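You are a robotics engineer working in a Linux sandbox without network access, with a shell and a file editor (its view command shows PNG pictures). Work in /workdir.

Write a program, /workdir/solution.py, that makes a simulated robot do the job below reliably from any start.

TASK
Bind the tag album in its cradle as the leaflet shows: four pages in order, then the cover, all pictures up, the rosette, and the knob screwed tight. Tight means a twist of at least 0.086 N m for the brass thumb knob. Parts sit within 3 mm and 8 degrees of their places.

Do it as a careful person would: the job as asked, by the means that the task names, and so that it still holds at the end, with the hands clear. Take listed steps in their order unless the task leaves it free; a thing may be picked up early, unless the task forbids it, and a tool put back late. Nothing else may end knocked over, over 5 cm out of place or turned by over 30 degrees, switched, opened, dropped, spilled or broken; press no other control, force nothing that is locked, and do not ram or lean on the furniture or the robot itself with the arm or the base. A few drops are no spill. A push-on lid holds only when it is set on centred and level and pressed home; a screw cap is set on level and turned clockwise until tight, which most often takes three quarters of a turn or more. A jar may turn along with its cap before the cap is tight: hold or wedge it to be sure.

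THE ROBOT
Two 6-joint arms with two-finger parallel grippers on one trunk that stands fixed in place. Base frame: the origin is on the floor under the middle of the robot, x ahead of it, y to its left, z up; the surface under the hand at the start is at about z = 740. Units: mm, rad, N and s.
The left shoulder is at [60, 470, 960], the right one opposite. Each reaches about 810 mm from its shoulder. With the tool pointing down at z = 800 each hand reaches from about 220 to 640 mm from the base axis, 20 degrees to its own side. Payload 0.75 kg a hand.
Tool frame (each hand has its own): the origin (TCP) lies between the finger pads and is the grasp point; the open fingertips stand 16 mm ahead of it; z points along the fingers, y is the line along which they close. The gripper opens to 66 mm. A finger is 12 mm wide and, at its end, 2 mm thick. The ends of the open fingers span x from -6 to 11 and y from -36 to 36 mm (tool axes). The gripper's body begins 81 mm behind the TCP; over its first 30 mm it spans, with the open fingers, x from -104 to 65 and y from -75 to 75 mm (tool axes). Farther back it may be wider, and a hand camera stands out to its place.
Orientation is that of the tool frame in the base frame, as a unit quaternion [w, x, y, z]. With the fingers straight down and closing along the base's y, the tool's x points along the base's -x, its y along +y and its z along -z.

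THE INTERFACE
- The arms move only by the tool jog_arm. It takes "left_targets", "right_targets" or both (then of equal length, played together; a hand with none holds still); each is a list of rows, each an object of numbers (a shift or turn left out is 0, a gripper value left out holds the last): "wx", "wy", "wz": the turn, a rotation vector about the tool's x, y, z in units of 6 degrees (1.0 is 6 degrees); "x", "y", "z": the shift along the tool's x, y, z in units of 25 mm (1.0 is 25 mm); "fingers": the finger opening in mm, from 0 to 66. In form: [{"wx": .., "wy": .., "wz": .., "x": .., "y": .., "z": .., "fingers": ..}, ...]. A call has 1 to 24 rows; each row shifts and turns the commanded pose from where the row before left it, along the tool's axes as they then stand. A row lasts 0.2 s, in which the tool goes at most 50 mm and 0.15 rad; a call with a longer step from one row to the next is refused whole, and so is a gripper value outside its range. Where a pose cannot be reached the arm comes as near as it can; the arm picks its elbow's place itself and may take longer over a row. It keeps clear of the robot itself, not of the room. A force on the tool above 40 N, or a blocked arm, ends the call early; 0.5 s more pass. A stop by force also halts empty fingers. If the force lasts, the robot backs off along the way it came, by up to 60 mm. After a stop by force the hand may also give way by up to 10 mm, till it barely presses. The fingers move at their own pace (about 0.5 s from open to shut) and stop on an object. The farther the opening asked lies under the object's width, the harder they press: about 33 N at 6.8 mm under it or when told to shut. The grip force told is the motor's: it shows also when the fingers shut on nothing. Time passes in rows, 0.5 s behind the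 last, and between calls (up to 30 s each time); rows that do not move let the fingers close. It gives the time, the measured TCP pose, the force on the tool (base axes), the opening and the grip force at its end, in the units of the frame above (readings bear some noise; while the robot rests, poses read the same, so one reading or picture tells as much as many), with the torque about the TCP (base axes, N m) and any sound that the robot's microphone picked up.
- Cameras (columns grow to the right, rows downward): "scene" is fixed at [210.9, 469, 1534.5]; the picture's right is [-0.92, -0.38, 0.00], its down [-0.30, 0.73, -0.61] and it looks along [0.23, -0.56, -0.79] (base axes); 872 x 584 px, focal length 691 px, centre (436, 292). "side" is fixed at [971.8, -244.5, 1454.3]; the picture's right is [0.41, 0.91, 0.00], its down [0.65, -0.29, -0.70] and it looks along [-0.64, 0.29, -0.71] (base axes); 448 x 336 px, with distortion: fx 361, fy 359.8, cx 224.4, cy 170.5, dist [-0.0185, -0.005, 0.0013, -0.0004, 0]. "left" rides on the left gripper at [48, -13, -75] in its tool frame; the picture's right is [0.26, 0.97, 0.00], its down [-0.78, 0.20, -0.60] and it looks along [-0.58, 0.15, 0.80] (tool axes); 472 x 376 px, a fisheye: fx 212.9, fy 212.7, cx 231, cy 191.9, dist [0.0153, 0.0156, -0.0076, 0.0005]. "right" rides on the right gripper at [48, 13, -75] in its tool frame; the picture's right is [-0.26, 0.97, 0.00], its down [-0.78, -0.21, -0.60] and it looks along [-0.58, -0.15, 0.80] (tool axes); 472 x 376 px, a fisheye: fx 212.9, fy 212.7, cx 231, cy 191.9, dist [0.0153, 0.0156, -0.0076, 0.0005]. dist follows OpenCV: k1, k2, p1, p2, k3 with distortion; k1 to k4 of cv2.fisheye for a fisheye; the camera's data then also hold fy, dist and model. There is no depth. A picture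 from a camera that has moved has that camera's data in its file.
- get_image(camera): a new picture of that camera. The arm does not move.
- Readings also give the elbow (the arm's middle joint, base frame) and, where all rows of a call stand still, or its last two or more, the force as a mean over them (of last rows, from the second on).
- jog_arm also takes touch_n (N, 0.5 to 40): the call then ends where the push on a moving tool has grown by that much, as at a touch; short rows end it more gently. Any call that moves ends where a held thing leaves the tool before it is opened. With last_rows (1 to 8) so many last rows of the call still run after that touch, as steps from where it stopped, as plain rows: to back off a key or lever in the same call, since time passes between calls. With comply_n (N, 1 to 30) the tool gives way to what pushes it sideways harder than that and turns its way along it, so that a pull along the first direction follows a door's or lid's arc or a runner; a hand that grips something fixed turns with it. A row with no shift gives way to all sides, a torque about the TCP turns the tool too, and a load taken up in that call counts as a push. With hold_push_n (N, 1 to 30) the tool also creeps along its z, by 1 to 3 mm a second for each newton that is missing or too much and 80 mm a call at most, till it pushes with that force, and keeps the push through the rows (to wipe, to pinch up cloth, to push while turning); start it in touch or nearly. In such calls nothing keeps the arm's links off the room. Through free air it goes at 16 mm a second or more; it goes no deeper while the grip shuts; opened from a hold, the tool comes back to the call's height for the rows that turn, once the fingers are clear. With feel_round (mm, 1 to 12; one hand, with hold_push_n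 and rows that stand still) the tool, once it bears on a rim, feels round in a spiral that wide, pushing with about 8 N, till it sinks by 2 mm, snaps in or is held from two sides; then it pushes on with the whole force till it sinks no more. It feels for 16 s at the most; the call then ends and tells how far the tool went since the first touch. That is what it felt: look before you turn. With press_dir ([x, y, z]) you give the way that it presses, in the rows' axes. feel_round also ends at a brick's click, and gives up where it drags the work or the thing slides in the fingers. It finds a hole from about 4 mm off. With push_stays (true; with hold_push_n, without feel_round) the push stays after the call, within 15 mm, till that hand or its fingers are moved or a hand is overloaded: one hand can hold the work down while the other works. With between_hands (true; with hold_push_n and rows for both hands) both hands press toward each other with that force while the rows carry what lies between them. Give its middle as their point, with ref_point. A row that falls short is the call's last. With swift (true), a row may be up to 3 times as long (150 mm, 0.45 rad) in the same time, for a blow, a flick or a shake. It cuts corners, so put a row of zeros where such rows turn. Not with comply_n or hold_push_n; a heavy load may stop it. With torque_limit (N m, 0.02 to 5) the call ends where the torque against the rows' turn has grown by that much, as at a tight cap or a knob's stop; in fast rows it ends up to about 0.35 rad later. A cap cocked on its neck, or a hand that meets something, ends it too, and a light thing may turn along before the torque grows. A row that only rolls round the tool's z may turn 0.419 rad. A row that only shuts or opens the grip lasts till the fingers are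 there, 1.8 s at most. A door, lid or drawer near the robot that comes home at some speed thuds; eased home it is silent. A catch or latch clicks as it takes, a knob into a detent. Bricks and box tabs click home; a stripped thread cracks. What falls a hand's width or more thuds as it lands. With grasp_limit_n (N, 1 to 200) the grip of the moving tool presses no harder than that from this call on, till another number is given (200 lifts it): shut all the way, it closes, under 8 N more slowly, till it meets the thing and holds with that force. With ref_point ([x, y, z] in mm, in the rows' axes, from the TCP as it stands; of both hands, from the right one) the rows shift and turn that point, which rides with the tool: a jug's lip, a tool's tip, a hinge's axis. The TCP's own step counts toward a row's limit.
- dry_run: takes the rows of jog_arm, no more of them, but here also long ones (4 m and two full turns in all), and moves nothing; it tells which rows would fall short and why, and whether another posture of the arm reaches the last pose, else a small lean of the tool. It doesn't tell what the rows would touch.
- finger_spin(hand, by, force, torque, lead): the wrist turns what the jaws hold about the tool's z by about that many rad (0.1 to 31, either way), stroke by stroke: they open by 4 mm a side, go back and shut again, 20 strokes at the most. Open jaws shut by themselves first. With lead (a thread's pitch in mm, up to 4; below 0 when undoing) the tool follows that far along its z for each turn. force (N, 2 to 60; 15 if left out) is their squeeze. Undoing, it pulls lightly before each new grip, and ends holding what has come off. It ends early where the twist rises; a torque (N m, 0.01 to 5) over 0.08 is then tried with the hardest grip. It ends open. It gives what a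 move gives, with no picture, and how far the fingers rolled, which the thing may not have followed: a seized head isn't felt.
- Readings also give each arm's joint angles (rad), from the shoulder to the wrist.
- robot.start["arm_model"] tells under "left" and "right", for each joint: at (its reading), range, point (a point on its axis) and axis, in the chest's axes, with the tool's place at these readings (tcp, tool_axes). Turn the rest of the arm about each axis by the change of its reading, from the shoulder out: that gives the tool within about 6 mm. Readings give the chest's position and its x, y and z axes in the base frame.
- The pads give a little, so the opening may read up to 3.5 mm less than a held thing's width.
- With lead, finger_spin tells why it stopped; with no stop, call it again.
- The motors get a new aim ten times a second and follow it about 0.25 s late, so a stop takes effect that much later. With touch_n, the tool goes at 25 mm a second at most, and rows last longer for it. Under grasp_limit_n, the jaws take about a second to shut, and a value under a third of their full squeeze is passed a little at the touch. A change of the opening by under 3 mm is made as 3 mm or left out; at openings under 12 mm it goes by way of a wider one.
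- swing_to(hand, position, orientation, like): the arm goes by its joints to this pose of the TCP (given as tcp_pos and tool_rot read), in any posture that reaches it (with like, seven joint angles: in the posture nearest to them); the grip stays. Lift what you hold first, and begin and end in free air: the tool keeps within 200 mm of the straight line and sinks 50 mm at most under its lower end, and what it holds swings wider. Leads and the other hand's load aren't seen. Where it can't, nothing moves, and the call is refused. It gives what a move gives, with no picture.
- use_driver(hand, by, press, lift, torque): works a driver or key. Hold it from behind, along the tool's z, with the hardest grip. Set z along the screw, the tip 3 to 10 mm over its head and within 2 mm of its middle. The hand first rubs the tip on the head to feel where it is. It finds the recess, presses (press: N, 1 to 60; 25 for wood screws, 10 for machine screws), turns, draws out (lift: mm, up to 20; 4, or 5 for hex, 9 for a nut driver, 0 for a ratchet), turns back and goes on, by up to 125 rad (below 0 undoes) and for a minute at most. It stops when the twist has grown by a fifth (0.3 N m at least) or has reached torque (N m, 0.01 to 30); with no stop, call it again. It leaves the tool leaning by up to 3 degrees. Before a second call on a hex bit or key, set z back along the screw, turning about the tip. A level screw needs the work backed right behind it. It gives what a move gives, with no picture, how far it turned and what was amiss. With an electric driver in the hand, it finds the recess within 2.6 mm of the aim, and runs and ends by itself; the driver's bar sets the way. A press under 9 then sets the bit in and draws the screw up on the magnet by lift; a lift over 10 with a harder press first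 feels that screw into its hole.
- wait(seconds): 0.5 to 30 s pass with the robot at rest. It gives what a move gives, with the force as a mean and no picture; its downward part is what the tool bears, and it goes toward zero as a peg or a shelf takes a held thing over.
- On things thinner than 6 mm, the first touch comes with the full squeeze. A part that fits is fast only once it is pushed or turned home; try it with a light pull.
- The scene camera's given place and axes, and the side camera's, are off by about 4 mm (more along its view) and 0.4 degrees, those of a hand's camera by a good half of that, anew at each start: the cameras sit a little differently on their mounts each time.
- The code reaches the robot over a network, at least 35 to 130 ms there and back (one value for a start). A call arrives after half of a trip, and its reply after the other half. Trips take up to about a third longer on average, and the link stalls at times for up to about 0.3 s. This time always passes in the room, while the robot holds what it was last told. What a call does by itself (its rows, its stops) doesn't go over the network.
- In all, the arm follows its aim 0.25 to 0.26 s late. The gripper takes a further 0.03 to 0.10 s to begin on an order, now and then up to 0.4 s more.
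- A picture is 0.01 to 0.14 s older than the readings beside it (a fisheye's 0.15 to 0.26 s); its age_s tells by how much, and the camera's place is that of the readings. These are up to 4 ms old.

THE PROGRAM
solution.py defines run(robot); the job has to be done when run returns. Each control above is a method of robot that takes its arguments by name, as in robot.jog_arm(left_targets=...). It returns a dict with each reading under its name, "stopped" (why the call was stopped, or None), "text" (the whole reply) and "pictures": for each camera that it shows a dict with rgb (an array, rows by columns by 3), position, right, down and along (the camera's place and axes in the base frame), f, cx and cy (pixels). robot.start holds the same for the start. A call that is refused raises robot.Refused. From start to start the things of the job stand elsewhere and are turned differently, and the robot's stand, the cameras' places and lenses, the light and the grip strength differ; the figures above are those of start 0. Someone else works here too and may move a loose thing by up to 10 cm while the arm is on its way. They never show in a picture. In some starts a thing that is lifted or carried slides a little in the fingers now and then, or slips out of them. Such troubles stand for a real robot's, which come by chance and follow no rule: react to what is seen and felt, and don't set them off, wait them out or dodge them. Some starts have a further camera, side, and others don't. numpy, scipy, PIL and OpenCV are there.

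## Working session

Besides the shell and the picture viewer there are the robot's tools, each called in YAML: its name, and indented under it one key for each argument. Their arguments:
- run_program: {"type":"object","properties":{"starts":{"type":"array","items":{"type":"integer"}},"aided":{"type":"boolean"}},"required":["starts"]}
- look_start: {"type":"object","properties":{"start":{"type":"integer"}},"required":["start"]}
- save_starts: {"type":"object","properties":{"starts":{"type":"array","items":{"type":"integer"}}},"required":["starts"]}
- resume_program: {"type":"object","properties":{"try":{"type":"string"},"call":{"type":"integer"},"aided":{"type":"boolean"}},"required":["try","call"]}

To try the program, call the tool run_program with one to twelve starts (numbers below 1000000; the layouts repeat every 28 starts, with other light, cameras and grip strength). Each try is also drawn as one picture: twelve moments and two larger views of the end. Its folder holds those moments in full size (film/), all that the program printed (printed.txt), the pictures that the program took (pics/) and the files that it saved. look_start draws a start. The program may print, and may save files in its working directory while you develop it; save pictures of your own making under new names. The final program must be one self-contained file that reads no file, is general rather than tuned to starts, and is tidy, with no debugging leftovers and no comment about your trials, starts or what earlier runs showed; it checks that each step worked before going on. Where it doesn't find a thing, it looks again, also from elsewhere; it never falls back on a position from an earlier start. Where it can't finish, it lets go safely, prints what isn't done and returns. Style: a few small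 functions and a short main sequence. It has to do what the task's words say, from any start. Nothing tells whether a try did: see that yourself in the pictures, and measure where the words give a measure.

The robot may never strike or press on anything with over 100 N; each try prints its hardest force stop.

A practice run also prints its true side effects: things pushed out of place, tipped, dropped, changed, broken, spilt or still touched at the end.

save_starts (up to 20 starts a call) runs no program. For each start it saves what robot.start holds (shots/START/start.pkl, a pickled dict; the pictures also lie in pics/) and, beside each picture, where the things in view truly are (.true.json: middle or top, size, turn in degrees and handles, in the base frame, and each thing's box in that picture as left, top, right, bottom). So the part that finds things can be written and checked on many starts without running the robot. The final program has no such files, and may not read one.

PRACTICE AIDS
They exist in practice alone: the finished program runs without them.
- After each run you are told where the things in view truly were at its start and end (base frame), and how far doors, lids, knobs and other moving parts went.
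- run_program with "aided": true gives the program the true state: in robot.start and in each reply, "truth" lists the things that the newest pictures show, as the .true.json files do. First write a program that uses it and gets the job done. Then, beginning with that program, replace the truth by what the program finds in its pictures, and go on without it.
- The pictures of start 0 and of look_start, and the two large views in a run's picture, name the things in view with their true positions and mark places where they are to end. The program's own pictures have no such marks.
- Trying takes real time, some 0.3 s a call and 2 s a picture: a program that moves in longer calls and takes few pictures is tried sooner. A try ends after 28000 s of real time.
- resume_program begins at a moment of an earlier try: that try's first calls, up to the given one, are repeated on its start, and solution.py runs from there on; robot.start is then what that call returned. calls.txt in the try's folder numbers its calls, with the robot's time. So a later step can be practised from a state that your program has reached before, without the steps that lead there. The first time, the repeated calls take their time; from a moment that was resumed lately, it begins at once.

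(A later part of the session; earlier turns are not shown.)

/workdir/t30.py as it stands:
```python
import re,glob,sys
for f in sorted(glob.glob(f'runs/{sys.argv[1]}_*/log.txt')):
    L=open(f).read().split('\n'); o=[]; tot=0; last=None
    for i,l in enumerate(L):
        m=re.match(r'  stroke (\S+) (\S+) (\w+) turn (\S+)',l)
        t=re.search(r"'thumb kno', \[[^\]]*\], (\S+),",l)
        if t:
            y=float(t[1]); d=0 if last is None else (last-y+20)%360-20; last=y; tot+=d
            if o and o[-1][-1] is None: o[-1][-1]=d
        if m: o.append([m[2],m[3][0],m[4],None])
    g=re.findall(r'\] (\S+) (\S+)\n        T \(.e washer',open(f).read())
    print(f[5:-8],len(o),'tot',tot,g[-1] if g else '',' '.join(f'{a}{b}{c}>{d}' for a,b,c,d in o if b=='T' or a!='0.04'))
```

run_program:
  starts: [36,37,38,39,40,41,42,43,44,45,46,47]
  aided: true

```text
start 36: the program ran to its end; ended at 889 s after 614 calls; force stops 0; side effects: none; picture: runs/030_start36/film.png
truly, at the start (base frame, mm): pink tag page middle [389.0, -255.0, 759.0], turned -90.0 degrees; green tag page middle [564.0, 125.0, 759.0], turned -90.0 degrees; blue tag page middle [524.0, -255.0, 759.0], turned -90.0 degrees; yellow tag page middle [364.0, 125.0, 759.0], turned -90.0 degrees; album front cover middle [464.0, 125.0, 759.0], turned -90.0 degrees; rosette washer middle [394.0, -125.0, 759.0], turned -90.0 degrees; brass thumb knob middle [491.0, 21.0, 753.0], turned -40.0 degrees; album project board middle [464.0, -65.0, 762.0], turned -90.0 degrees; album back cover middle [494.0, -65.0, 774.0], turned -90.0 degrees
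truly, at the end (base frame, mm): pink tag page middle [492.0, -64.0, 764.0], turned -90.0 degrees; green tag page middle [492.0, -64.0, 767.0], turned -90.0 degrees; blue tag page middle [493.0, -64.0, 769.0], turned -90.0 degrees; yellow tag page middle [493.0, -64.0, 772.0], turned -90.0 degrees; album front cover middle [492.0, -64.0, 774.0], turned -90.0 degrees; rosette washer middle [493.0, -20.0, 777.0], turned -93.0 degrees; brass thumb knob middle [493.0, -21.0, 783.0], turned -69.0 degrees; album back cover middle [493.0, -65.0, 774.0], turned -91.0 degrees; album project board middle [463.0, -65.0, 762.0], turned -90.0 degrees

start 37: the program ran to its end; ended at 907 s after 673 calls; force stops 0; side effects: none; picture: runs/030_start37/film.png
truly, at the start (base frame, mm): pink tag page middle [389.0, -255.0, 759.0], turned -90.0 degrees; green tag page middle [564.0, 125.0, 759.0], turned -90.0 degrees; blue tag page middle [524.0, -255.0, 759.0], turned -90.0 degrees; yellow tag page middle [364.0, 125.0, 759.0], turned -90.0 degrees; album front cover middle [464.0, 125.0, 759.0], turned -90.0 degrees; rosette washer middle [394.0, -125.0, 759.0], turned -90.0 degrees; brass thumb knob middle [419.0, 26.0, 753.0], turned -175.0 degrees; album project board middle [464.0, -65.0, 762.0], turned -90.0 degrees; album back cover middle [494.0, -65.0, 774.0], turned -90.0 degrees
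truly, at the end (base frame, mm): pink tag page middle [488.0, -58.0, 764.0], turned -90.0 degrees; green tag page middle [488.0, -58.0, 767.0], turned -90.0 degrees; blue tag page middle [488.0, -58.0, 769.0], turned -90.0 degrees; yellow tag page middle [488.0, -58.0, 772.0], turned -90.0 degrees; album front cover middle [488.0, -58.0, 774.0], turned -90.0 degrees; rosette washer middle [488.0, -14.0, 777.0], turned -90.0 degrees; brass thumb knob middle [488.0, -14.0, 783.0], turned 168.0 degrees; album back cover middle [488.0, -58.0, 774.0], turned -90.0 degrees; album project board middle [458.0, -58.0, 762.0], turned -90.0 degrees
Trouble: that is not the green page

start 38: the program ran to its end; ended at 881 s after 636 calls; force stops 0; side effects: none; picture: runs/030_start38/film.png
truly, at the start (base frame, mm): pink tag page middle [339.0, -155.0, 759.0], turned -90.0 degrees; green tag page middle [514.0, 225.0, 759.0], turned -90.0 degrees; blue tag page middle [474.0, -155.0, 759.0], turned -90.0 degrees; yellow tag page middle [314.0, 225.0, 759.0], turned -90.0 degrees; album front cover middle [414.0, 225.0, 759.0], turned -90.0 degrees; rosette washer middle [344.0, -25.0, 759.0], turned -90.0 degrees; brass thumb knob middle [331.0, 20.0, 753.0], turned 150.0 degrees; album back cover middle [444.0, 35.0, 774.0], turned -90.0 degrees; album project board middle [414.0, 35.0, 762.0], turned -90.0 degrees; album leaflet middle [733.0, -64.0, 873.0], turned -89.0 degrees
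truly, at the end (base frame, mm): pink tag page middle [445.0, 35.0, 764.0], turned -91.0 degrees; green tag page middle [445.0, 35.0, 767.0], turned -90.0 degrees; blue tag page middle [445.0, 35.0, 769.0], turned -90.0 degrees; yellow tag page middle [445.0, 35.0, 772.0], turned -91.0 degrees; album front cover middle [445.0, 35.0, 774.0], turned -91.0 degrees; rosette washer middle [445.0, 79.0, 777.0], turned -90.0 degrees; brass thumb knob middle [445.0, 79.0, 783.0], turned 124.0 degrees; album back cover middle [444.0, 35.0, 774.0], turned -91.0 degrees; album project board middle [414.0, 35.0, 762.0], turned -90.0 degrees

start 39: the program ran to its end; ended at 907 s after 624 calls; force stops 0; side effects: none; picture: runs/030_start39/film.png
truly, at the start (base frame, mm): pink tag page middle [439.0, -155.0, 759.0], turned -90.0 degrees; green tag page middle [614.0, 225.0, 759.0], turned -90.0 degrees; blue tag page middle [574.0, -155.0, 759.0], turned -90.0 degrees; yellow tag page middle [414.0, 225.0, 759.0], turned -90.0 degrees; album front cover middle [514.0, 225.0, 759.0], turned -90.0 degrees; rosette washer middle [444.0, -25.0, 759.0], turned -90.0 degrees; brass thumb knob middle [457.0, 42.0, 753.0], turned -164.0 degrees; album project board middle [514.0, 35.0, 762.0], turned -90.0 degrees; album back cover middle [544.0, 35.0, 774.0], turned -90.0 degrees
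truly, at the end (base frame, mm): pink tag page middle [541.0, 27.0, 764.0], turned -92.0 degrees; green tag page middle [541.0, 27.0, 767.0], turned -92.0 degrees; blue tag page middle [541.0, 27.0, 769.0], turned -92.0 degrees; yellow tag page middle [541.0, 27.0, 772.0], turned -92.0 degrees; album front cover middle [541.0, 27.0, 774.0], turned -92.0 degrees; rosette washer middle [542.0, 71.0, 777.0], turned -92.0 degrees; brass thumb knob middle [543.0, 71.0, 783.0], turned -120.0 degrees

start 40: the program ran to its end; ended at 818 s after 608 calls; force stops 0; side effects: none; picture: runs/030_start40/film.png
truly, at the start (base frame, mm): pink tag page middle [389.0, -205.0, 759.0], turned -90.0 degrees; green tag page middle [564.0, 175.0, 759.0], turned -90.0 degrees; blue tag page middle [524.0, -205.0, 759.0], turned -90.0 degrees; yellow tag page middle [364.0, 175.0, 759.0], turned -90.0 degrees; album front cover middle [464.0, 175.0, 759.0], turned -90.0 degrees; rosette washer middle [394.0, -75.0, 759.0], turned -90.0 degrees; brass thumb knob middle [389.0, -31.0, 753.0], turned 31.0 degrees; album back cover middle [494.0, -15.0, 774.0], turned -90.0 degrees; album project board middle [464.0, -15.0, 762.0], turned -90.0 degrees
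truly, at the end (base frame, mm): pink tag page middle [493.0, -12.0, 764.0], turned -89.0 degrees; green tag page middle [493.0, -13.0, 767.0], turned -89.0 degrees; blue tag page middle [493.0, -13.0, 769.0], turned -89.0 degrees; yellow tag page middle [493.0, -13.0, 772.0], turned -89.0 degrees; album front cover middle [493.0, -13.0, 774.0], turned -89.0 degrees; rosette washer middle [493.0, 31.0, 777.0], turned -92.0 degrees; brass thumb knob middle [492.0, 32.0, 783.0], turned 78.0 degrees

start 41: the program ran to its end; ended at 4410 s after 2164 calls; force stops 0; side effects: none; picture: runs/030_start41/film.png
truly, at the start (base frame, mm): pink tag page middle [339.0, -205.0, 759.0], turned -90.0 degrees; green tag page middle [514.0, 175.0, 759.0], turned -90.0 degrees; blue tag page middle [474.0, -205.0, 759.0], turned -90.0 degrees; yellow tag page middle [314.0, 175.0, 759.0], turned -90.0 degrees; album front cover middle [414.0, 175.0, 759.0], turned -90.0 degrees; rosette washer middle [344.0, -75.0, 759.0], turned -90.0 degrees; brass thumb knob middle [425.0, 79.0, 753.0], turned 99.0 degrees; album back cover middle [444.0, -15.0, 774.0], turned -90.0 degrees; album project board middle [414.0, -15.0, 762.0], turned -90.0 degrees
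truly, at the end (base frame, mm): pink tag page middle [451.0, -11.0, 764.0], turned -90.0 degrees; green tag page middle [451.0, -11.0, 767.0], turned -90.0 degrees; blue tag page middle [451.0, -11.0, 769.0], turned -90.0 degrees; yellow tag page middle [451.0, -11.0, 771.0], turned -90.0 degrees; album front cover middle [451.0, -11.0, 774.0], turned -90.0 degrees; rosette washer middle [452.0, 33.0, 777.0], turned -33.0 degrees; brass thumb knob middle [452.0, 33.0, 783.0], turned -150.0 degrees
Trouble: stopped in row 2 (right hand): the held thing left the tool; the commanded pose is now the measured one
Trouble: stopped in row 5 (left hand): the held thing left the tool; the commanded pose is now the measured one
Trouble: the knob is not where it was expected
Trouble: the knob is not where it was expected
Trouble: the knob turns without bearing
Trouble: the knob does not withstand the twist
Trouble: the knob turns without bearing
Trouble: the knob turns without bearing
Trouble: the knob turns without bearing
Trouble: the knob turns without bearing
Trouble: the knob turns without bearing
Trouble: the knob turns without bearing
Trouble: the knob turns without bearing
Not done: binding in the knob

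start 42: the program ran to its end; ended at 952 s after 679 calls; force stops 0; side effects: none; picture: runs/030_start42/film.png
truly, at the start (base frame, mm): pink tag page middle [439.0, -155.0, 759.0], turned -90.0 degrees; green tag page middle [614.0, 225.0, 759.0], turned -90.0 degrees; blue tag page middle [574.0, -155.0, 759.0], turned -90.0 degrees; yellow tag page middle [414.0, 225.0, 759.0], turned -90.0 degrees; album front cover middle [514.0, 225.0, 759.0], turned -90.0 degrees; rosette washer middle [444.0, -25.0, 759.0], turned -90.0 degrees; brass thumb knob middle [526.0, 124.0, 753.0], turned 138.0 degrees; album back cover middle [544.0, 35.0, 774.0], turned -90.0 degrees; album project board middle [514.0, 35.0, 762.0], turned -90.0 degrees
truly, at the end (base frame, mm): pink tag page middle [540.0, 26.0, 764.0], turned -92.0 degrees; green tag page middle [540.0, 26.0, 767.0], turned -92.0 degrees; blue tag page middle [539.0, 27.0, 769.0], turned -92.0 degrees; yellow tag page middle [539.0, 27.0, 772.0], turned -92.0 degrees; album front cover middle [539.0, 27.0, 774.0], turned -92.0 degrees; rosette washer middle [542.0, 71.0, 777.0], turned -93.0 degrees; brass thumb knob middle [542.0, 71.0, 783.0], turned 95.0 degrees

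start 43: the program ran to its end; ended at 923 s after 676 calls; force stops 0; side effects: none; picture: runs/030_start43/film.png
truly, at the start (base frame, mm): pink tag page middle [389.0, -205.0, 759.0], turned -90.0 degrees; green tag page middle [564.0, 175.0, 759.0], turned -90.0 degrees; blue tag page middle [524.0, -205.0, 759.0], turned -90.0 degrees; yellow tag page middle [364.0, 175.0, 759.0], turned -90.0 degrees; album front cover middle [464.0, 175.0, 759.0], turned -90.0 degrees; rosette washer middle [394.0, -75.0, 759.0], turned -90.0 degrees; brass thumb knob middle [369.0, 27.0, 753.0], turned -80.0 degrees; album back cover middle [494.0, -15.0, 774.0], turned -90.0 degrees; album project board middle [464.0, -15.0, 762.0], turned -90.0 degrees
truly, at the end (base frame, mm): pink tag page middle [491.0, -12.0, 764.0], turned -91.0 degrees; green tag page middle [491.0, -12.0, 767.0], turned -91.0 degrees; blue tag page middle [491.0, -12.0, 769.0], turned -91.0 degrees; yellow tag page middle [491.0, -12.0, 772.0], turned -91.0 degrees; album front cover middle [491.0, -12.0, 774.0], turned -91.0 degrees; rosette washer middle [492.0, 32.0, 777.0], turned -92.0 degrees; brass thumb knob middle [491.0, 32.0, 783.0], turned -35.0 degrees
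Trouble: that is not the green page

start 44: the program ran to its end; ended at 959 s after 649 calls; force stops 0; side effects: none; picture: runs/030_start44/film.png
truly, at the start (base frame, mm): pink tag page middle [439.0, -205.0, 759.0], turned -90.0 degrees; green tag page middle [614.0, 175.0, 759.0], turned -90.0 degrees; blue tag page middle [574.0, -205.0, 759.0], turned -90.0 degrees; yellow tag page middle [414.0, 175.0, 759.0], turned -90.0 degrees; album front cover middle [514.0, 175.0, 759.0], turned -90.0 degrees; rosette washer middle [444.0, -75.0, 759.0], turned -90.0 degrees; brass thumb knob middle [451.0, 71.0, 753.0], turned 111.0 degrees; album project board middle [514.0, -15.0, 762.0], turned -90.0 degrees; album back cover middle [544.0, -15.0, 774.0], turned -90.0 degrees
truly, at the end (base frame, mm): pink tag page middle [542.0, -10.0, 764.0], turned -92.0 degrees; green tag page middle [543.0, -10.0, 767.0], turned -92.0 degrees; blue tag page middle [543.0, -10.0, 769.0], turned -92.0 degrees; yellow tag page middle [543.0, -10.0, 772.0], turned -92.0 degrees; album front cover middle [543.0, -10.0, 774.0], turned -92.0 degrees; rosette washer middle [544.0, 35.0, 777.0], turned -93.0 degrees; brass thumb knob middle [544.0, 34.0, 783.0], turned 80.0 degrees
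Trouble: stopped in row 7 (left hand): the held thing left the tool; the commanded pose is now the measured one

start 45: the program ran to its end; ended at 1106 s after 791 calls; force stops 0; side effects: none; picture: runs/030_start45/film.png
truly, at the start (base frame, mm): pink tag page middle [339.0, -155.0, 759.0], turned -90.0 degrees; green tag page middle [514.0, 225.0, 759.0], turned -90.0 degrees; blue tag page middle [474.0, -155.0, 759.0], turned -90.0 degrees; yellow tag page middle [314.0, 225.0, 759.0], turned -90.0 degrees; album front cover middle [414.0, 225.0, 759.0], turned -90.0 degrees; rosette washer middle [344.0, -25.0, 759.0], turned -90.0 degrees; brass thumb knob middle [387.0, 54.0, 753.0], turned 45.0 degrees; album back cover middle [444.0, 35.0, 774.0], turned -90.0 degrees; album project board middle [414.0, 35.0, 762.0], turned -90.0 degrees
truly, at the end (base frame, mm): pink tag page middle [440.0, 35.0, 764.0], turned -90.0 degrees; green tag page middle [441.0, 35.0, 767.0], turned -90.0 degrees; blue tag page middle [440.0, 35.0, 769.0], turned -90.0 degrees; yellow tag page middle [440.0, 35.0, 772.0], turned -90.0 degrees; album front cover middle [440.0, 35.0, 774.0], turned -90.0 degrees; rosette washer middle [440.0, 79.0, 777.0], turned -95.0 degrees; brass thumb knob middle [441.0, 79.0, 783.0], turned 5.0 degrees; album back cover middle [441.0, 35.0, 774.0], turned -90.0 degrees; album project board middle [411.0, 35.0, 762.0], turned -90.0 degrees
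Trouble: the fingers missed the knob
Trouble: the fingers missed the knob
Trouble: the knob is not down on the post
Trouble: the knob does not withstand the twist

start 46: the program ran to its end; ended at 834 s after 593 calls; force stops 0; side effects: none; picture: runs/030_start46/film.png
truly, at the start (base frame, mm): pink tag page middle [439.0, -155.0, 759.0], turned -90.0 degrees; green tag page middle [614.0, 225.0, 759.0], turned -90.0 degrees; blue tag page middle [574.0, -155.0, 759.0], turned -90.0 degrees; yellow tag page middle [414.0, 225.0, 759.0], turned -90.0 degrees; album front cover middle [514.0, 225.0, 759.0], turned -90.0 degrees; rosette washer middle [444.0, -25.0, 759.0], turned -90.0 degrees; brass thumb knob middle [461.0, 120.0, 753.0], turned -52.0 degrees; album project board middle [514.0, 35.0, 762.0], turned -90.0 degrees; album back cover middle [544.0, 35.0, 774.0], turned -90.0 degrees
truly, at the end (base frame, mm): pink tag page middle [539.0, 27.0, 764.0], turned -91.0 degrees; green tag page middle [539.0, 27.0, 767.0], turned -91.0 degrees; blue tag page middle [539.0, 27.0, 769.0], turned -92.0 degrees; yellow tag page middle [539.0, 27.0, 772.0], turned -92.0 degrees; album front cover middle [539.0, 27.0, 774.0], turned -92.0 degrees; rosette washer middle [541.0, 71.0, 777.0], turned -95.0 degrees; brass thumb knob middle [541.0, 71.0, 783.0], turned -83.0 degrees

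start 47: the program ran to its end; ended at 971 s after 705 calls; force stops 0; side effects: none; picture: runs/030_start47/film.png
truly, at the start (base frame, mm): pink tag page middle [439.0, -255.0, 759.0], turned -90.0 degrees; green tag page middle [614.0, 125.0, 759.0], turned -90.0 degrees; blue tag page middle [574.0, -255.0, 759.0], turned -90.0 degrees; yellow tag page middle [414.0, 125.0, 759.0], turned -90.0 degrees; album front cover middle [514.0, 125.0, 759.0], turned -90.0 degrees; rosette washer middle [444.0, -125.0, 759.0], turned -90.0 degrees; brass thumb knob middle [535.0, 26.0, 753.0], turned 74.0 degrees; album back cover middle [544.0, -65.0, 774.0], turned -90.0 degrees; album project board middle [514.0, -65.0, 762.0], turned -90.0 degrees
truly, at the end (base frame, mm): pink tag page middle [541.0, -55.0, 764.0], turned -90.0 degrees; green tag page middle [541.0, -55.0, 767.0], turned -90.0 degrees; blue tag page middle [541.0, -55.0, 769.0], turned -90.0 degrees; yellow tag page middle [541.0, -55.0, 772.0], turned -90.0 degrees; album front cover middle [541.0, -55.0, 774.0], turned -90.0 degrees; rosette washer middle [541.0, -11.0, 777.0], turned -91.0 degrees; brass thumb knob middle [541.0, -11.0, 783.0], turned 97.0 degrees
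Trouble: stopped in row 2 (left hand): the held thing left the tool; the commanded pose is now the measured one
```

```bash
cd /workdir; ls; wc -l p1.py p2.py; python3 t30.py 030 | tail -30
```

```text
__pycache__
build.py
core.py
dbg.py
dev.py
e_id.py
exp1.py
lg.sh
lib.py
load.py
m1.py
ms.py
ms2.py
p1.py
p1_021.py
p1_023.py
p1_026.py
p1_old.py
p2.py
p2_021.py
p2_023.py
p2_026.py
p2_old.py
pics
runs
shots
sol.py
solution.py
start0
t1.py
t10.py
t11.py
t12.py
t13.py
t14.py
t15.py
t16.py
t17.py
t18.py
t19.py
t2.py
t20.py
t21.py
t22.py
t23.py
t24.py
t25.py
t26.py
t27.py
t28.py
t29.py
t3.py
t30.py
t31.py
t32.py
t33.py
t4.py
t5.py
t6.py
t7.py
t8.py
t9.py
v
vis.py
x_drop.py
x_drop2.py
x_noside.py
x_tq.py
  463 p1.py
  608 p2.py
 1071 total
030_start36 17 tot 2187.0 ('17.20', '32.50') 0.04T0.60>37.0 0.17F0.69>40.0 0.17F0.69>39.0 0.17T0.38>20.0 0.11T0.41>0.0
030_start37 17 tot 2186.0 ('17.20', '32.90') 0.04T2.02>114.0 0.17T0.54>22.0 0.17T0.07>3.0 0.17T0.03>2.0 0.11T0.01>0.0
030_start38 17 tot 2188.0 ('17.00', '31.80') 0.04T2.00>105.0 0.17T0.59>23.0 0.17T0.19>11.0 0.17T0.19>2.0 0.11T0.15>0.0
030_start39 17 tot 2116.0 ('17.50', '31.70') 0.04T1.00>60.0 0.17T0.50>11.0 0.17T0.09>5.0 0.17T0.02>1.0 0.11T0.01>0.0
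030_start40 17 tot 2114.0 ('17.30', '22.80') 0.04T1.04>60.0 0.17T0.33>3.0 0.17T0.37>3.0 0.17T0.40>1.0 0.11T0.36>1.0
030_start41 169 tot 28136.0 ('17.40', '33.60') 0.04T2.72>156.0 0.17F0.69>40.0 0.17F0.69>40.0 0.17F0.69>39.0 0.11F0.69>38.0
030_start42 17 tot 2189.0 ('17.10', '29.40') 0.04T1.74>99.0 0.17T0.65>38.0 0.17F0.69>4.0 0.17T0.04>0.0 0.11T0.02>0.0
030_start43 17 tot 2111.0 ('17.70', '33.10') 0.04T0.94>56.0 0.17T0.37>9.0 0.17T0.40>2.0 0.17T0.42>1.0 0.11T0.04>-1.0
030_start44 17 tot 2187.0 ('17.10', '32.80') 0.04T0.91>51.0 0.17F0.69>40.0 0.17F0.69>37.0 0.17T0.27>13.0 0.11T0.24>0.0
030_start45 27 tot 2198.0 ('17.20', '21.50') 0.04T1.35>71.0 0.17T0.38>10.0 0.17T0.39>3.0 0.17T0.39>1.0 0.11T0.40>0.0 0.04T0.05>-1.0 0.17T0.43>2.0 0.17T0.50>1.0 0.17F0.69>13.0 0.11F0.69>37.0 0.04T0.11>6.0 0.17T0.36>11.0 0.17T0.40>1.0 0.17T0.39>0.0 0.11T0.34>1.0
030_start46 17 tot 2188.0 ('17.40', '23.40') 0.04T1.47>84.0 0.17F0.69>36.0 0.17T0.66>1.0 0.17T0.66>1.0 0.11T0.02>0.0
030_start47 17 tot 2187.0 ('17.40', '22.10') 0.04T2.22>128.0 0.17T0.65>18.0 0.17T0.07>2.0 0.17T0.06>0.0 0.11T0.02>-1.0
```

```bash
cd /workdir; cat p2.py
```

```text
# ---------------------------------------------------------------- arms

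JOINTS, SHOULDER, ELBOW, WRIST = [0, 1, 3, 4, 5, 6], 1, 2, [3, 4, 5]
FRICTION = np.array([2.2, 20, 5, 3, 4, 3]) / 1000
ROOM = np.array([0.17, 0.06, 0.17, 0.17, 0.17, 0.17])
PINCH, TIP = (3, 0, 11), (-1.3, 0, 16)


class Arm:
    """One arm. Its poses are those of the links: the motors' readings plus offsets that its camera has shown."""

    def __init__(self, robot, side):
        self.robot, self.side, self.sign = robot, side, 1 if side == "left" else -1
        self.heading = -90 * self.sign
        model, chest = robot.start["arm_model"][side], np.array(robot.start["chest position"])
        self.zero, self.limits, points, axes = (np.array(model[key], float)[JOINTS]
                                                for key in ("at", "range", "point", "axis"))
        self.points, self.axes = points + chest, axes / norm(axes, axis=1, keepdims=True)
        self.limits[ELBOW:-1] = (0.3, 2.9), (-1.4, 1.4), (0.1, 2.15)
        self.tool = frame(model["tcp"] + chest, np.array(model["tool_axes"]).T)
        self.offset, self.droop, self.way = np.zeros((3, 6))
        self.friction, self.sliding = FRICTION, False
        self.board = self.grain = self.source = None
        self.read(robot.start)
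        self.command = self.pose
        view = View(robot.start["pictures"][side])
        share, tool = fit_outlines(view, self.pose, finger_outlines(self.opening, 22), (3, 0.001), 14, True)
        log(side, 'mount', share, six(tool, self.pose))  #D
        self.mount = inv(tool if share > 0.5 else self.pose) @ view.pose

    def forward(self, joints):
        """The tool's pose and the Jacobian."""
        pose, points, axes = np.eye(4), [], []
        for point, axis, angle in zip(self.points, self.axes, joints - self.zero):
            points.append(apply(pose, point))
            axes.append(pose[:3, :3] @ axis)
            turn = rot(axis * angle)
            pose = pose @ np.block([[turn, (point - turn @ point)[:, None]], [np.eye(4)[3]]])
        pose = pose @ self.tool
        return pose, np.vstack([np.cross(axes, pose[:3, 3] - np.array(points)).T, np.array(axes).T])

    def inverse(self, goal, joints):
        """The joints, near the given ones, that bring the tool as close to goal as they can."""
        weight, bounds = np.repeat([1, 200], 3), self.limits.T + self.offset
        return least_squares(lambda x: gap(goal, self.forward(x)[0]) * weight, joints.clip(*bounds),
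                             lambda x: self.forward(x)[1] * weight[:, None], bounds, xtol=1e-5).x

    def reaches(self, *goals):
        """Whether the hand can go through these poses with room to spare in every joint."""
        pose, joints = self.pose, self.motors + self.offset
        for goal in goals:
            for pose in line(pose, goal, 100, 0.5):
                joints = self.inverse(pose, joints)
            room = abs(self.limits.T + self.offset - joints)
            if (room < ROOM).any() or not np.allclose(self.forward(joints)[0], goal, atol=0.02):
                return False
        return True

    def read(self, reply):
        """Takes in a reply; the joint and pose readings are merged, as both are noisy."""
        self.opening = reply[self.side + "_gripper_width"]
        joints = np.array(reply[self.side + "_joint angles"])[JOINTS]
        turn = Rotation.from_quat(np.roll(reply[self.side + "_tool_rot"], -1)).as_rotvec()
        pose, slope = self.forward(joints)
        weight = 1 / np.repeat([0.12, 0.001], 3)
        slope, miss = slope * weight[:, None], gap(pose, frame(reply[self.side + "_tcp_pos"], turn)) * weight
        self.motors = joints + np.linalg.solve(slope.T @ slope + np.eye(6) / 0.0006 ** 2, slope.T @ miss)
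        self.reply = reply  #D

    @property
    def pose(self):
        return self.forward(self.motors + self.offset)[0]

    def jog(self, poses, fingers=None, **options):
        """Sends commanded poses as rows. Gives True if a torque limit among the options ended them."""
        steps, last = [], self.command
        for pose in poses:
            for part in line(last, pose, 48, 0.145):
                steps.append(inv(last) @ part)
                last = part
        rows = [dict(zip(("x", "y", "z", "wx", "wy", "wz"),
                         np.r_[step[:3, 3] / 25, np.degrees(rotvec(step[:3, :3])) / 6].tolist())) for step in steps]
        if fingers is not None:
            rows[0]["fingers"] = float(fingers)
        for first in range(0, len(rows), 24):
            try:
                reply = self.robot.jog_arm(**{self.side + "_targets": rows[first:first + 24]}, **options)
            except self.robot.Refused as refusal:
                raise Trouble(refusal) from refusal
            self.read(reply)
            if reply["stopped"]:
                self.command = self.forward(self.motors)[0]
                if "left the tool" in reply["stopped"]:
                    self.source = None
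                if "torque grew" in reply["stopped"]:
                    return True
                raise Trouble(reply["stopped"])
            self.command = np.linalg.multi_dot([self.command, *steps[first:first + 24]])
        return False

    def move(self, *goals, step=30, fingers=None, free=True):
        """Moves along straight lines, aiming each joint beyond its goal by its droop and friction.

        These are learnt from how far free moves miss.
        """
        pose, joints, aims = self.pose, self.motors + self.offset, []
        for goal in goals:
            for pose in line(pose, goal, step):
                before, joints = joints, self.inverse(pose, joints)
                self.way = np.where(abs(joints - before) > 0.0005, np.sign(joints - before), self.way)
                aims.append(joints - self.offset + self.droop + self.way * self.friction)
        self.sliding = False
        self.jog([self.forward(aim)[0] for aim in aims + aims[-1:]], fingers)
        miss = (joints - self.offset - self.motors) * free
        self.droop = (self.droop + 0.5 * miss).clip(-0.05, 0.05)
        self.friction = (self.friction + 0.25 * self.way * miss).clip(0.5 * FRICTION, 1.5 * FRICTION)
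        log('    move', gap(goal, self.pose)[:3], 'miss', miss * 1000, 'way', self.way[1], 'droop', self.droop[1:3] * 1000, 'fr', self.friction[1:3] * 1000)  #D

    def travel(self, goal, fingers=None):
        """Goes to goal by a way that is clear of everything on the board."""
        ends = [raised(pose, max(0, MAT_Z + 72 - pose[2, 3])) for pose in (self.pose, goal)]
        self.move(*ends, goal, fingers=fingers)

    def nudge(self, goal, drop):
        """Lowers the aim a little by the shoulder, while the wrist steers the fingers over goal. Gives the miss.

        The other joints rest, as they would move in jerks.
        """
        pose, slope = self.forward(self.motors + self.offset)
        miss = gap(pose @ frame(PINCH), goal @ frame(PINCH)).clip(-3, 3)
        wanted = 0.7 * miss[0], 0.7 * miss[1], -drop, 0.7 * miss[5]
        aim = self.inverse(self.command, self.motors)
        aim[[SHOULDER, *WRIST]] += np.linalg.solve(slope[np.ix_([0, 1, 2, 5], [SHOULDER, *WRIST])], wanted)
        self.jog([self.forward(aim)[0]] * 2)
        return gap(goal @ frame(PINCH), self.pose @ frame(PINCH))

    def sink(self, goal, step, push=8):
        """Lowers the hand onto goal, until it is there or, bearing on something, lags its aim by push.

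        Tells whether it got there.
        """
        left, lag, shoulder = gap(goal, self.pose)[2], 0, self.motors[SHOULDER]
        trace = []  #D
        while left > 1 and lag < (push if self.sliding else 36):
            drop = min(step, left) if self.sliding else 4
            before, left = left, self.nudge(goal, drop)[2]
            lag = max(0, lag + drop - before + left)
            if not self.sliding and self.motors[SHOULDER] > shoulder + 0.0015:
                self.sliding, lag = True, 0
                trace.append('|')  #D
            trace.append(gap(goal @ frame(PINCH), self.pose @ frame(PINCH))[:3])  #D
        log('    sink', *trace, 'lag', lag)  #D
        return left <= 1

    def centre(self, goal):
        """Steers the fingers exactly over goal."""
        for _ in range(6):
            if norm(self.nudge(goal, 0)[:2]) < 0.45:
                break
        log('    centred', _, gap(goal @ frame(PINCH), self.pose @ frame(PINCH))[:3])  #D

    def at_ease(self):
        """The commanded pose under which the hand stays where it is and presses on nothing."""
        return self.forward(self.motors + self.droop + 0.25 * self.way * self.friction)[0]

    def shut(self, force):
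        self.jog([self.command] * 7, 0, grasp_limit_n=force)

    def let_go(self, opening):
        """Opens the fingers and lifts them clear."""
        self.jog([self.at_ease()] * 4, opening)
        self.source = None
        self.move(raised(self.pose, 40), step=12)

    def park(self):
        goal = hand_at((330, 390 * self.sign, MAT_Z + 250), 1.25 * self.heading, 10)
        if norm(gap(self.pose, goal)[:3]) > 40:
            self.travel(goal, 66)

    def look(self):
        self.jog([self.command])
        picture = self.robot.get_image(camera=self.side)["pictures"][self.side]
        fingers = [apply(self.pose, points) for points, _ in finger_outlines(self.opening, 80)]
        return View(picture, self.pose @ self.mount, fingers)

    def look_at_board(self):
        view = self.look()
        self.board = self.grain.locate(view, self.board)
        return view

    def learn_offsets(self, seen, rough):
        """Fits the joints' offsets so that the board, seen at one pose, lies level and near its rough pose."""
        def board(offset):
            return self.forward(self.motors + offset)[0] @ in_hand

        in_hand, spread = inv(self.pose) @ seen, (8, 8, 0.2, 0.001, 0.001, 0.01)
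        self.offset = least_squares(lambda x: np.r_[x / 0.03, gap(rough, board(x)) / spread], self.offset).x
        self.board = board(self.offset)


# ---------------------------------------------------------------- the steps

SEARCH_CENTRE = frame((490, -40, MAT_Z))  # the middle of the table's area in which the board is sought
WORK_PLACE = frame((430, 20, MAT_Z))  # where both hands reach the post with ease
TILT, FAR_TILT = 20, 35  # degrees; the hand leans so that its camera looks down, and more to reach far
TIGHT = 0.086  # N m
ATTEMPTS = 12


class Bench:
    """The robot's arms and how far the job has got.

    That is: the board's rough pose and how far it has been slid, the album's top tag, the part last lifted,
    and places where the part being sought has proved not to be.
    """

    def __init__(self, robot):
        self.robot, self.arms = robot, (Arm(robot, "left"), Arm(robot, "right"))
        self.board, self.top, self.ready = SEARCH_CENTRE, BACK, False
        self.slider, self.slid = None, np.zeros(3)
        self.ruled_out, self.handled = [], None

    def make_room(self, arm=None):
        """Parks the hands, but for this arm's."""
        for other in self.arms:
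            if other is not arm:
                other.park()


def seat_of(part):
    """The pose of a part in the bound album, in the board's frame."""
    below = PARTS[:PARTS.index(part) + 1] if part in PARTS else []
    return frame(HOLE * (not part.is_tag) + (0, 0, BACK_TOP + sum(each.thickness for each in below)))


def survey(bench, first):
    """Views of the whole board, one by one: from the fixed cameras, and from the hands' above it."""
    sources = [(camera, None) for camera in ("scene", "side") if camera in bench.robot.start["pictures"]]
    sources += [(arm, y) for y in (40, 170) for arm in bench.arms]
    first %= len(sources)
    for source, y in sources[first:] + sources[:first]:
        bench.make_room(source)
        log('  survey', getattr(source, 'side', source))  #D
        if y is None:
            yield View(bench.robot.get_image(camera=source)["pictures"][source])
        else:
            above = min(bench.board[0, 3], 470) - 50, bench.board[1, 3] / 2 + y * source.sign, MAT_Z + 190
            source.travel(hand_at(above, source.heading, 30), 66)
            yield source.look()


def find(bench, part, guess, reach, turn, attempt):
    """The rough pose of a part near guess. The album's top tag lies level, so its rim is fitted as well."""
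    found = []
    for view in survey(bench, attempt):
        view.hide(apply(pose, arc(part.width)[0]) for pose in bench.ruled_out if part is not bench.top)
        score, pose = spot(view, part, guess, reach, turn)
        if part is bench.top:
            share, pose = fit_outlines(view, pose, [TAG_RIM], (8, 8, 0.1, 0.001, 0.001, 0.2), 6, True)
            score = (score + share) / 2
        found.append((score, pose))
        log('  find', part.name, score, six(pose, bench.board))  #D
        if score > 0.6:
            break
    score, pose = best_of(found)
    if score < 0.4:
        raise Trouble(f"the {part.name} is nowhere to be seen")
    return pose


def calibrate(bench, arm, tilt):
    """Teaches an arm its joints' offsets and the mat's grain from two looks at the album's top tag."""
    def look_from(point, reach):
        arm.travel(arm.board @ seat @ hand_at(point, arm.heading, tilt), 66)
        view = arm.look()
        _, rough = spot(view, bench.top, arm.board @ seat, reach, 15)
        return view, measure(view, rim, rough, least=0.65) @ inv(seat)

    bench.make_room(arm)
    arm.board, seat, rim = bench.board, seat_of(bench.top), replace(bench.top, outlines=[TAG_RIM])
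    far_view, far_board = look_from((0, 22 * arm.sign, 90), 55)
    arm.learn_offsets(far_board, bench.board)
    view, seen = look_from((0, 0, 50), 20)
    seen = level_board(view, seen, far_view, far_board, seat[2, 3])
    log('  levelled', six(seen, arm.board))  #D
    arm.learn_offsets(seen, bench.board)
    arm.grain = Grain(view, seen)
    log(arm.side, 'offsets', arm.offset * 1000, 'board', six(arm.board, bench.board))  #D


def slide_board(bench, shift):
    """Slides the board over the table by the near pin of its cradle."""
    def hold(height=0):
        pin = PIN + (0, 0, max(22, seat_of(bench.top)[2, 3] + 0.5) + height)
        return hand_at(apply(arm.board, pin), arm.heading, FAR_TILT, TIP)

    arm = bench.slider
    bench.make_room(arm)
    arm.travel(hold(45), 26)
    arm.look_at_board()
    arm.move(hold(20), step=12)
    arm.look_at_board()
    arm.sink(hold(), 4)
    arm.shut(200)
    goal = frame(shift) @ hold()
    for count in range(16):
        before, pin = arm.pose, hold()
        way = gap(pin, goal)[:3] * (1, 1, 0)
        if norm(way) < 8 + count:
            return arm.let_go(26)
        if not 3 < arm.opening < 11:
            raise Trouble("the fingers do not hold the cradle's pin")
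        ahead = way / norm(way) * min(norm(way) + 14, 40)
        arm.move(frame(ahead - (0, 0, 2)) @ pin, step=5, free=False)
        arm.board = frame(gap(before, arm.pose)[:3] * (1, 1, 0)) @ arm.board
        arm.look_at_board()
        bench.slid += gap(pin, hold())[:3] * (1, 1, 0)
        log('  slid', bench.slid, 'hand', gap(hold(), arm.pose)[:3], arm.reply[arm.side + '_force'], arm.opening)  #D
    raise Trouble("the board does not slide")


def prepare(bench, attempt):
    """Finds the board, draws it to where both arms reach the post with ease, and calibrates them on it."""
    def find_board(guess):
        below = frame((0, 0, -seat_of(bench.top)[2, 3]))
        bench.board = find(bench, bench.top, guess @ inv(below), (120, 160), 18, attempt // 3) @ below

    before = bench.board
    find_board(before)
    bench.ready &= norm(gap(before, bench.board)[:2]) < 10
    if bench.ready:
        return
    if norm(gap(bench.board, WORK_PLACE)[:2]) > (40 if bench.slider else 25):
        bench.slider = bench.slider or bench.arms[int(bench.board[1, 3] < 10)]
        calibrate(bench, bench.slider, FAR_TILT)
        slide_board(bench, gap(bench.slider.board, WORK_PLACE)[:3])
        find_board(WORK_PLACE)
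    for arm in bench.arms:
        calibrate(bench, arm, TILT)
    bench.ready = True


def examine(arm, part, rough, attempt, reach=40, least=0.7):
    """Looks at a part from close above, a small part from two sides. Gives its pose and the last view."""
    def look_from(shift):
        aside = 25 * np.array([np.sin(2.4 * attempt), np.sin(1.7 * attempt), 0])
        goals = [hand_at(rough[:3, 3] + shift + aside, arm.heading, tilt) for tilt in (TILT, FAR_TILT)]
        arm.travel(goals[0] if arm.reaches(goals[0]) else goals[1], 66)

    if part.is_tag:
        look_from((0, 0, 70))
        view = arm.look()
        pose = recognise(view, part, measure(view, part, rough, reach, 180, least))
    else:
        place, sightings = frame(apply(inv(arm.board), rough[:3, 3])), []
        for shift, width in ((20, 0, 75), reach), ((-15, 0, 50), min(reach, 12)):
            look_from(shift)
            view = arm.look_at_board()
            rough = measure(view, part, arm.board @ place, width, least=least)
            place = inv(arm.board) @ rough
            sightings.append((view.eye(arm.board), place[:3, 3]))
        pose = arm.board @ frame(crossing(sightings), rotvec(place[:3, :3]) * (0, 0, 1))
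        log('    crossing', crossing(sightings))  #D
    if not -6 < pose[2, 3] - MAT_Z < 60:
        raise Absent(f"the {part.name} is not where it was expected")
    return pose, view


def grasps(arm, part, pose, view):
    """Poses of the hand on a part, in the part's frame; first those with bare mat under both fingers."""
    def cost(option):
        tilt, turn = option
        fingers = [pose @ spin(np.radians(turn)) @ frame((side * (part.width / 2 + 11), 0, 0)) for side in (-1, 1)]
        bare = [likeness(view.tones(finger, (-6, 7, -8, 9), 1, 1)[0] * (1, 1, 0.3), MAT).mean() for finger in fingers]
        return max(2 - sum(bare), 0.3) + abs(turn) / 900 + abs(tilt - best_tilt) / 100

    lies_flat = part is ROSETTE and abs(pose[2, 3] - MAT_Z - RISER_TOP) > 5
    best_tilt = 0 if lies_flat else TILT
    turns = [0] if part.is_tag else range(-135, 1, 45) if part is ROSETTE else range(-120, 31, 30)
    options = sorted(((tilt, turn * arm.sign) for tilt in (TILT, 2, FAR_TILT) for turn in turns), key=cost)
    log('    crowding', [(o, round(cost(o), 2)) for o in options[:5]])  #D
    return [hand_at((0, 0, -min(part.thickness / 2, 2.5)), arm.heading + turn, tilt, PINCH) for tilt, turn in options]


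def pick(arm, part, pose, grasp):
    """Takes a part and lifts it. Gives its pose in the hand."""
    arm.travel(raised(pose @ grasp, 35), min(66, part.width + 16))
    arm.move(raised(pose @ grasp, 16), step=10)
    if part.is_tag:
        pose = measure(arm.look(), part, pose)
    else:
        on_board, view = inv(arm.board) @ pose, arm.look_at_board()
        pose = measure(view, part, arm.board @ on_board, 8)
    floor = min(0, apply(inv(arm.board), pose[:3, 3])[2] - part.thickness)
    depth = floor - apply(inv(arm.board) @ pose @ grasp, TIP)[2]
    goal = raised(pose @ grasp, max(0, depth - 2.5))
    if not arm.sink(goal, 3.5, 11):
        arm.jog([arm.at_ease()])
    arm.shut(18)
    log('    grip', arm.opening, arm.reply[arm.side + '_grip_force'], gap(goal, arm.pose)[:3], 'depth', depth)  #D
    if abs(arm.opening - part.width) > 4:
        raise Trouble(f"the fingers missed the {part.name}")
    held, arm.source = inv(arm.pose) @ pose, arm.pose
    arm.move(raised(arm.pose, 45), step=15)
    return inv(arm.pose) @ measure(arm.look(), part, arm.pose @ held)


def thread(arm, part, held):
    """Lowers a held part over the post and lets it go a little above its seat."""
    def goal(height):
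        mouth = frame(HOLE + (x, y, height), (-0.035 * part.is_tag, 0, 0))
        return arm.board @ mouth @ frame(-part.mouth) @ inv(held)

    def check():
        nonlocal held
        pose = measure(arm.look_at_board(), part, arm.pose @ held, 8)
        held = inv(arm.pose) @ pose
        log('    mouth', apply(inv(arm.board) @ pose, part.mouth) - HOLE, six(pose, arm.board)[3:])  #D
        return apply(inv(arm.board) @ pose, part.mouth) - HOLE

    for x, y in (0, 0), (0, 0), (0, 1), (1, 0), (0, -1), (-1, 0):
        arm.travel(goal(POST_TOP + 26))
        check()
        arm.move(goal(POST_TOP + 16), step=6)
        arm.sink(goal(POST_TOP + 4.5), 2.5)
        check()
        arm.centre(goal(POST_TOP))
        arm.sink(goal(THREAD_TOP), 2, 7)
        mouth = check()
        if mouth[2] < POST_TOP - 3 and norm(mouth[:2]) < 2.5:
            break
        log('    MISSED')  #D
    else:
        raise Trouble(f"the {part.name} does not go over the post")
    if part.is_tag:
        x, y = (mouth[:2] + (x, y)) / 2
        arm.sink(goal(max(seat_of(part)[2, 3] + 2.5, 24)), 2, 5)
    arm.let_go(part.width + 10)


def press_home(arm, tag, near=HOLE):
    """Sees that a tag lies flat on the stack in the cradle; an end that does not is pressed and rubbed in."""
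    seat, ends = seat_of(tag), np.array([near, (0, -30, 0)])
    for _ in range(5):
        arm.travel(arm.board @ seat @ hand_at((0, 0, 50), arm.heading, TILT, PINCH), 66)
        view = arm.look_at_board()
        pose = recognise(view, tag, measure(view, tag, arm.board @ seat, 6, 6))
        head, tail = offs = apply(inv(arm.board @ seat) @ pose, ends) - ends
        log('  seated', six(pose, arm.board @ seat), 'hole', head, 'tail', tail); tru(arm.robot, tag.name, 'back')  #D
        if norm(head[:2]) > 7 or head[2] + seat[2, 3] > POST_TOP + 1 or head[2] + tail[2] < -3.6:
            raise Absent(f"the {tag.name} is not on the post")
        if norm(head[:2]) < 1.8 and max(head[2], tail[2]) < 1.6:
            return
        end = int(tail[2] > head[2] + 1)
        shift = offs[end] * (1, 1, 0)
        tips = arm.board @ seat @ hand_at(ends[end] + shift + (0, 1, -4), arm.heading, TILT, TIP)
        arm.move(raised(tips, POST_TOP + 14 - seat[2, 3]), step=12, fingers=15)
        arm.sink(tips, 3, 6)
        arm.jog([frame(point - shift) @ arm.command for point in [*arc(3.5, degrees=range(0, 540, 45))[0], 0]])
        log('    wiggled', gap(tips, arm.pose)[:3], arm.reply[arm.side + '_force'])  #D
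        arm.let_go(15)
    raise Trouble(f"the {tag.name} does not lie flat")


def check_on_post(arm, part, attempt, height):
    """Checks that a small part sits on the post, within height of its seat."""
    guess = arm.board @ raised(seat_of(part), height / 3)
    pose, _ = examine(arm, part, guess, attempt, 6, 0.4 if part is KNOB else 0.7)
    off = apply(inv(arm.board @ seat_of(part)), pose[:3, 3])
    log('  on post', off); tru(arm.robot, part.name)  #D
    if norm(off[:2]) > 2.5 or not -5 < off[2] < height:
        raise Absent(f"the {part.name} is not down on the post")


def fetch(bench, part, attempt):
    """Finds a part and takes it with an arm that reaches both it and the post. Gives the arm and its hold."""
    reach = (135, 335) if attempt < 6 else (230, 400)
    rough = find(bench, part, bench.board @ frame((-30, 0, RISER_TOP)), reach, 180, attempt)
    places = rough[:2, 3], (bench.board @ seat_of(part))[:2, 3]
    for arm in sorted(bench.arms, key=lambda arm: max(norm(place - arm.points[0, :2]) for place in places)):
        bench.make_room(arm)
        bench.ruled_out.append(rough)
        pose, view = examine(arm, part, rough, attempt)
        bench.ruled_out.pop()
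        if part is KNOB and norm(gap(arm.board @ seat_of(part), pose)[:3]) < 7:
            raise Trouble("the knob is on its thread already")
        for grasp in grasps(arm, part, pose, view):
            take, give = pose @ grasp, arm.board @ seat_of(part) @ grasp
            if arm.reaches(raised(take, 45), take, raised(give, 45), give):
                return arm, pick(arm, part, pose, grasp)
    raise Trouble(f"no hand reaches the {part.name}")


def stroke(arm, speed, torque):
    """Grips the knob afresh and turns it by speed (rad a row) under a light push. Tells if the torque was met."""
    def grip(height=0):
        return arm.board @ hand_at(HOLE + (0, 0, 33.5 + height), 240, 0, (1.5, 0, 16))

    off = gap(grip(), arm.pose)
    if norm(off[:2]) > 4 or abs(off[2]) > 2.5:
        arm.travel(grip(28), 28)
        arm.look_at_board()
        arm.move(grip(15), step=8)
        arm.sink(grip(), 3)
        arm.jog([arm.at_ease()])
        log('  arrived', gap(grip(), arm.pose)[:3])  #D
    if norm(gap(grip(), arm.pose)[:2]) > 1.2:
        arm.centre(grip())
    start = arm.command
    arm.shut(200)
    if abs(arm.opening - KNOB.width) > 3:
        arm.let_go(28)
        raise Absent("the fingers find no knob on the post")
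    gripped = gap(grip(), arm.pose)[:3]  #D
    arm.jog([raised(start, -7)])
    met = arm.jog([raised(start, -7) @ spin(speed * row) for row in range(1, 24)], torque_limit=torque)
    turned = start @ spin(rotvec((inv(start) @ arm.command)[:3, :3])[2])
    log('  stroke', speed, torque, met, 'turn', rotvec((inv(start) @ arm.command)[:3, :3])[2], gripped, apply(inv(arm.board) @ arm.pose, (0, 0, 16)) - HOLE, arm.opening, arm.reply['left_grip_force']); tru(arm.robot, 'knob', 'rosette', 'back')  #D
    arm.jog([turned] * 4, 28)
    arm.jog(line(turned, start, 48, 0.14))
    return met


def tighten(arm):
    """Turns the knob down until it bears, then on in slow strokes, and tries that it withstands the twist."""
    if not any(stroke(arm, 0.13, 0.04) for _ in range(20)):
        raise Trouble("the knob turns without bearing")
    for _ in range(3):
        stroke(arm, 0.03, 2 * TIGHT)
    if not stroke(arm, 0.03, 1.3 * TIGHT):
        raise Trouble("the knob does not withstand the twist")
    arm.let_go(28)


def settle(bench, part, attempt):
    """Checks that a part is on the post, and brings it home."""
    arm = bench.arms[0]
    bench.make_room(arm)
    if part.is_tag:
        press_home(arm, part)
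        bench.top = part
        return
    check_on_post(arm, part, attempt, 8.5)
    if part is KNOB:
        tighten(arm)
        check_on_post(arm, part, attempt, 3)
        press_home(arm, COVER, (0, 14, 0))


def add(bench, attempt, part):
    """Binds a part into the album. An earlier attempt may have got it onto the post already."""
    if part is bench.handled:
        with suppress(Absent):
            return settle(bench, part, attempt)
    arm, held = fetch(bench, part, attempt)
    bench.handled = part
    thread(arm, part, held)
    settle(bench, part, attempt)


def return_board(bench, _attempt):
    slide_board(bench, -bench.slid)


def put_back(arm):
    """Sets down what the hand holds where it came from, lets go and lifts the hand clear."""
    with suppress(Trouble):
        if arm.source is not None and arm.opening > 10:
            arm.travel(raised(arm.source, 20))
            arm.sink(arm.source, 4)
    with suppress(Trouble):
        if arm.source is not None or arm.pose[2, 3] < MAT_Z + 65:
            arm.let_go(min(66, arm.opening + 12))


def persist(bench, step, *arguments):
    """Does a step, and again after trouble, with the hands emptied and clear. Tells whether it worked."""
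    lost = False
    for attempt in range(ATTEMPTS):
        if attempt % 3 == 0:
            bench.ruled_out.clear()
        try:
            if lost or not bench.ready:
                prepare(bench, attempt)
            step(bench, attempt, *arguments)
            return True
        except Trouble as trouble:
            print("Trouble:", trouble)
            log('TROUBLE', trouble)  #D
            lost = isinstance(trouble, Lost)
            for arm in bench.arms:
                put_back(arm)
    return False


def run(robot):
    bench, parts = Bench(robot), list(PARTS)
    while parts and persist(bench, add, parts[0]):
        parts.pop(0)
        log('=====', parts[0].name if parts else 'return', max(a.reply['time_s'] for a in bench.arms)); checkpoint(robot, parts[0].name if parts else 'return', bench)  #D
    for part in parts:
        print(f"Not done: binding in the {part.name}")
    if norm(bench.slid) > 10 and not persist(bench, return_board):
        print("Not done: sliding the board back")
    with suppress(Trouble):
        bench.make_room()
```

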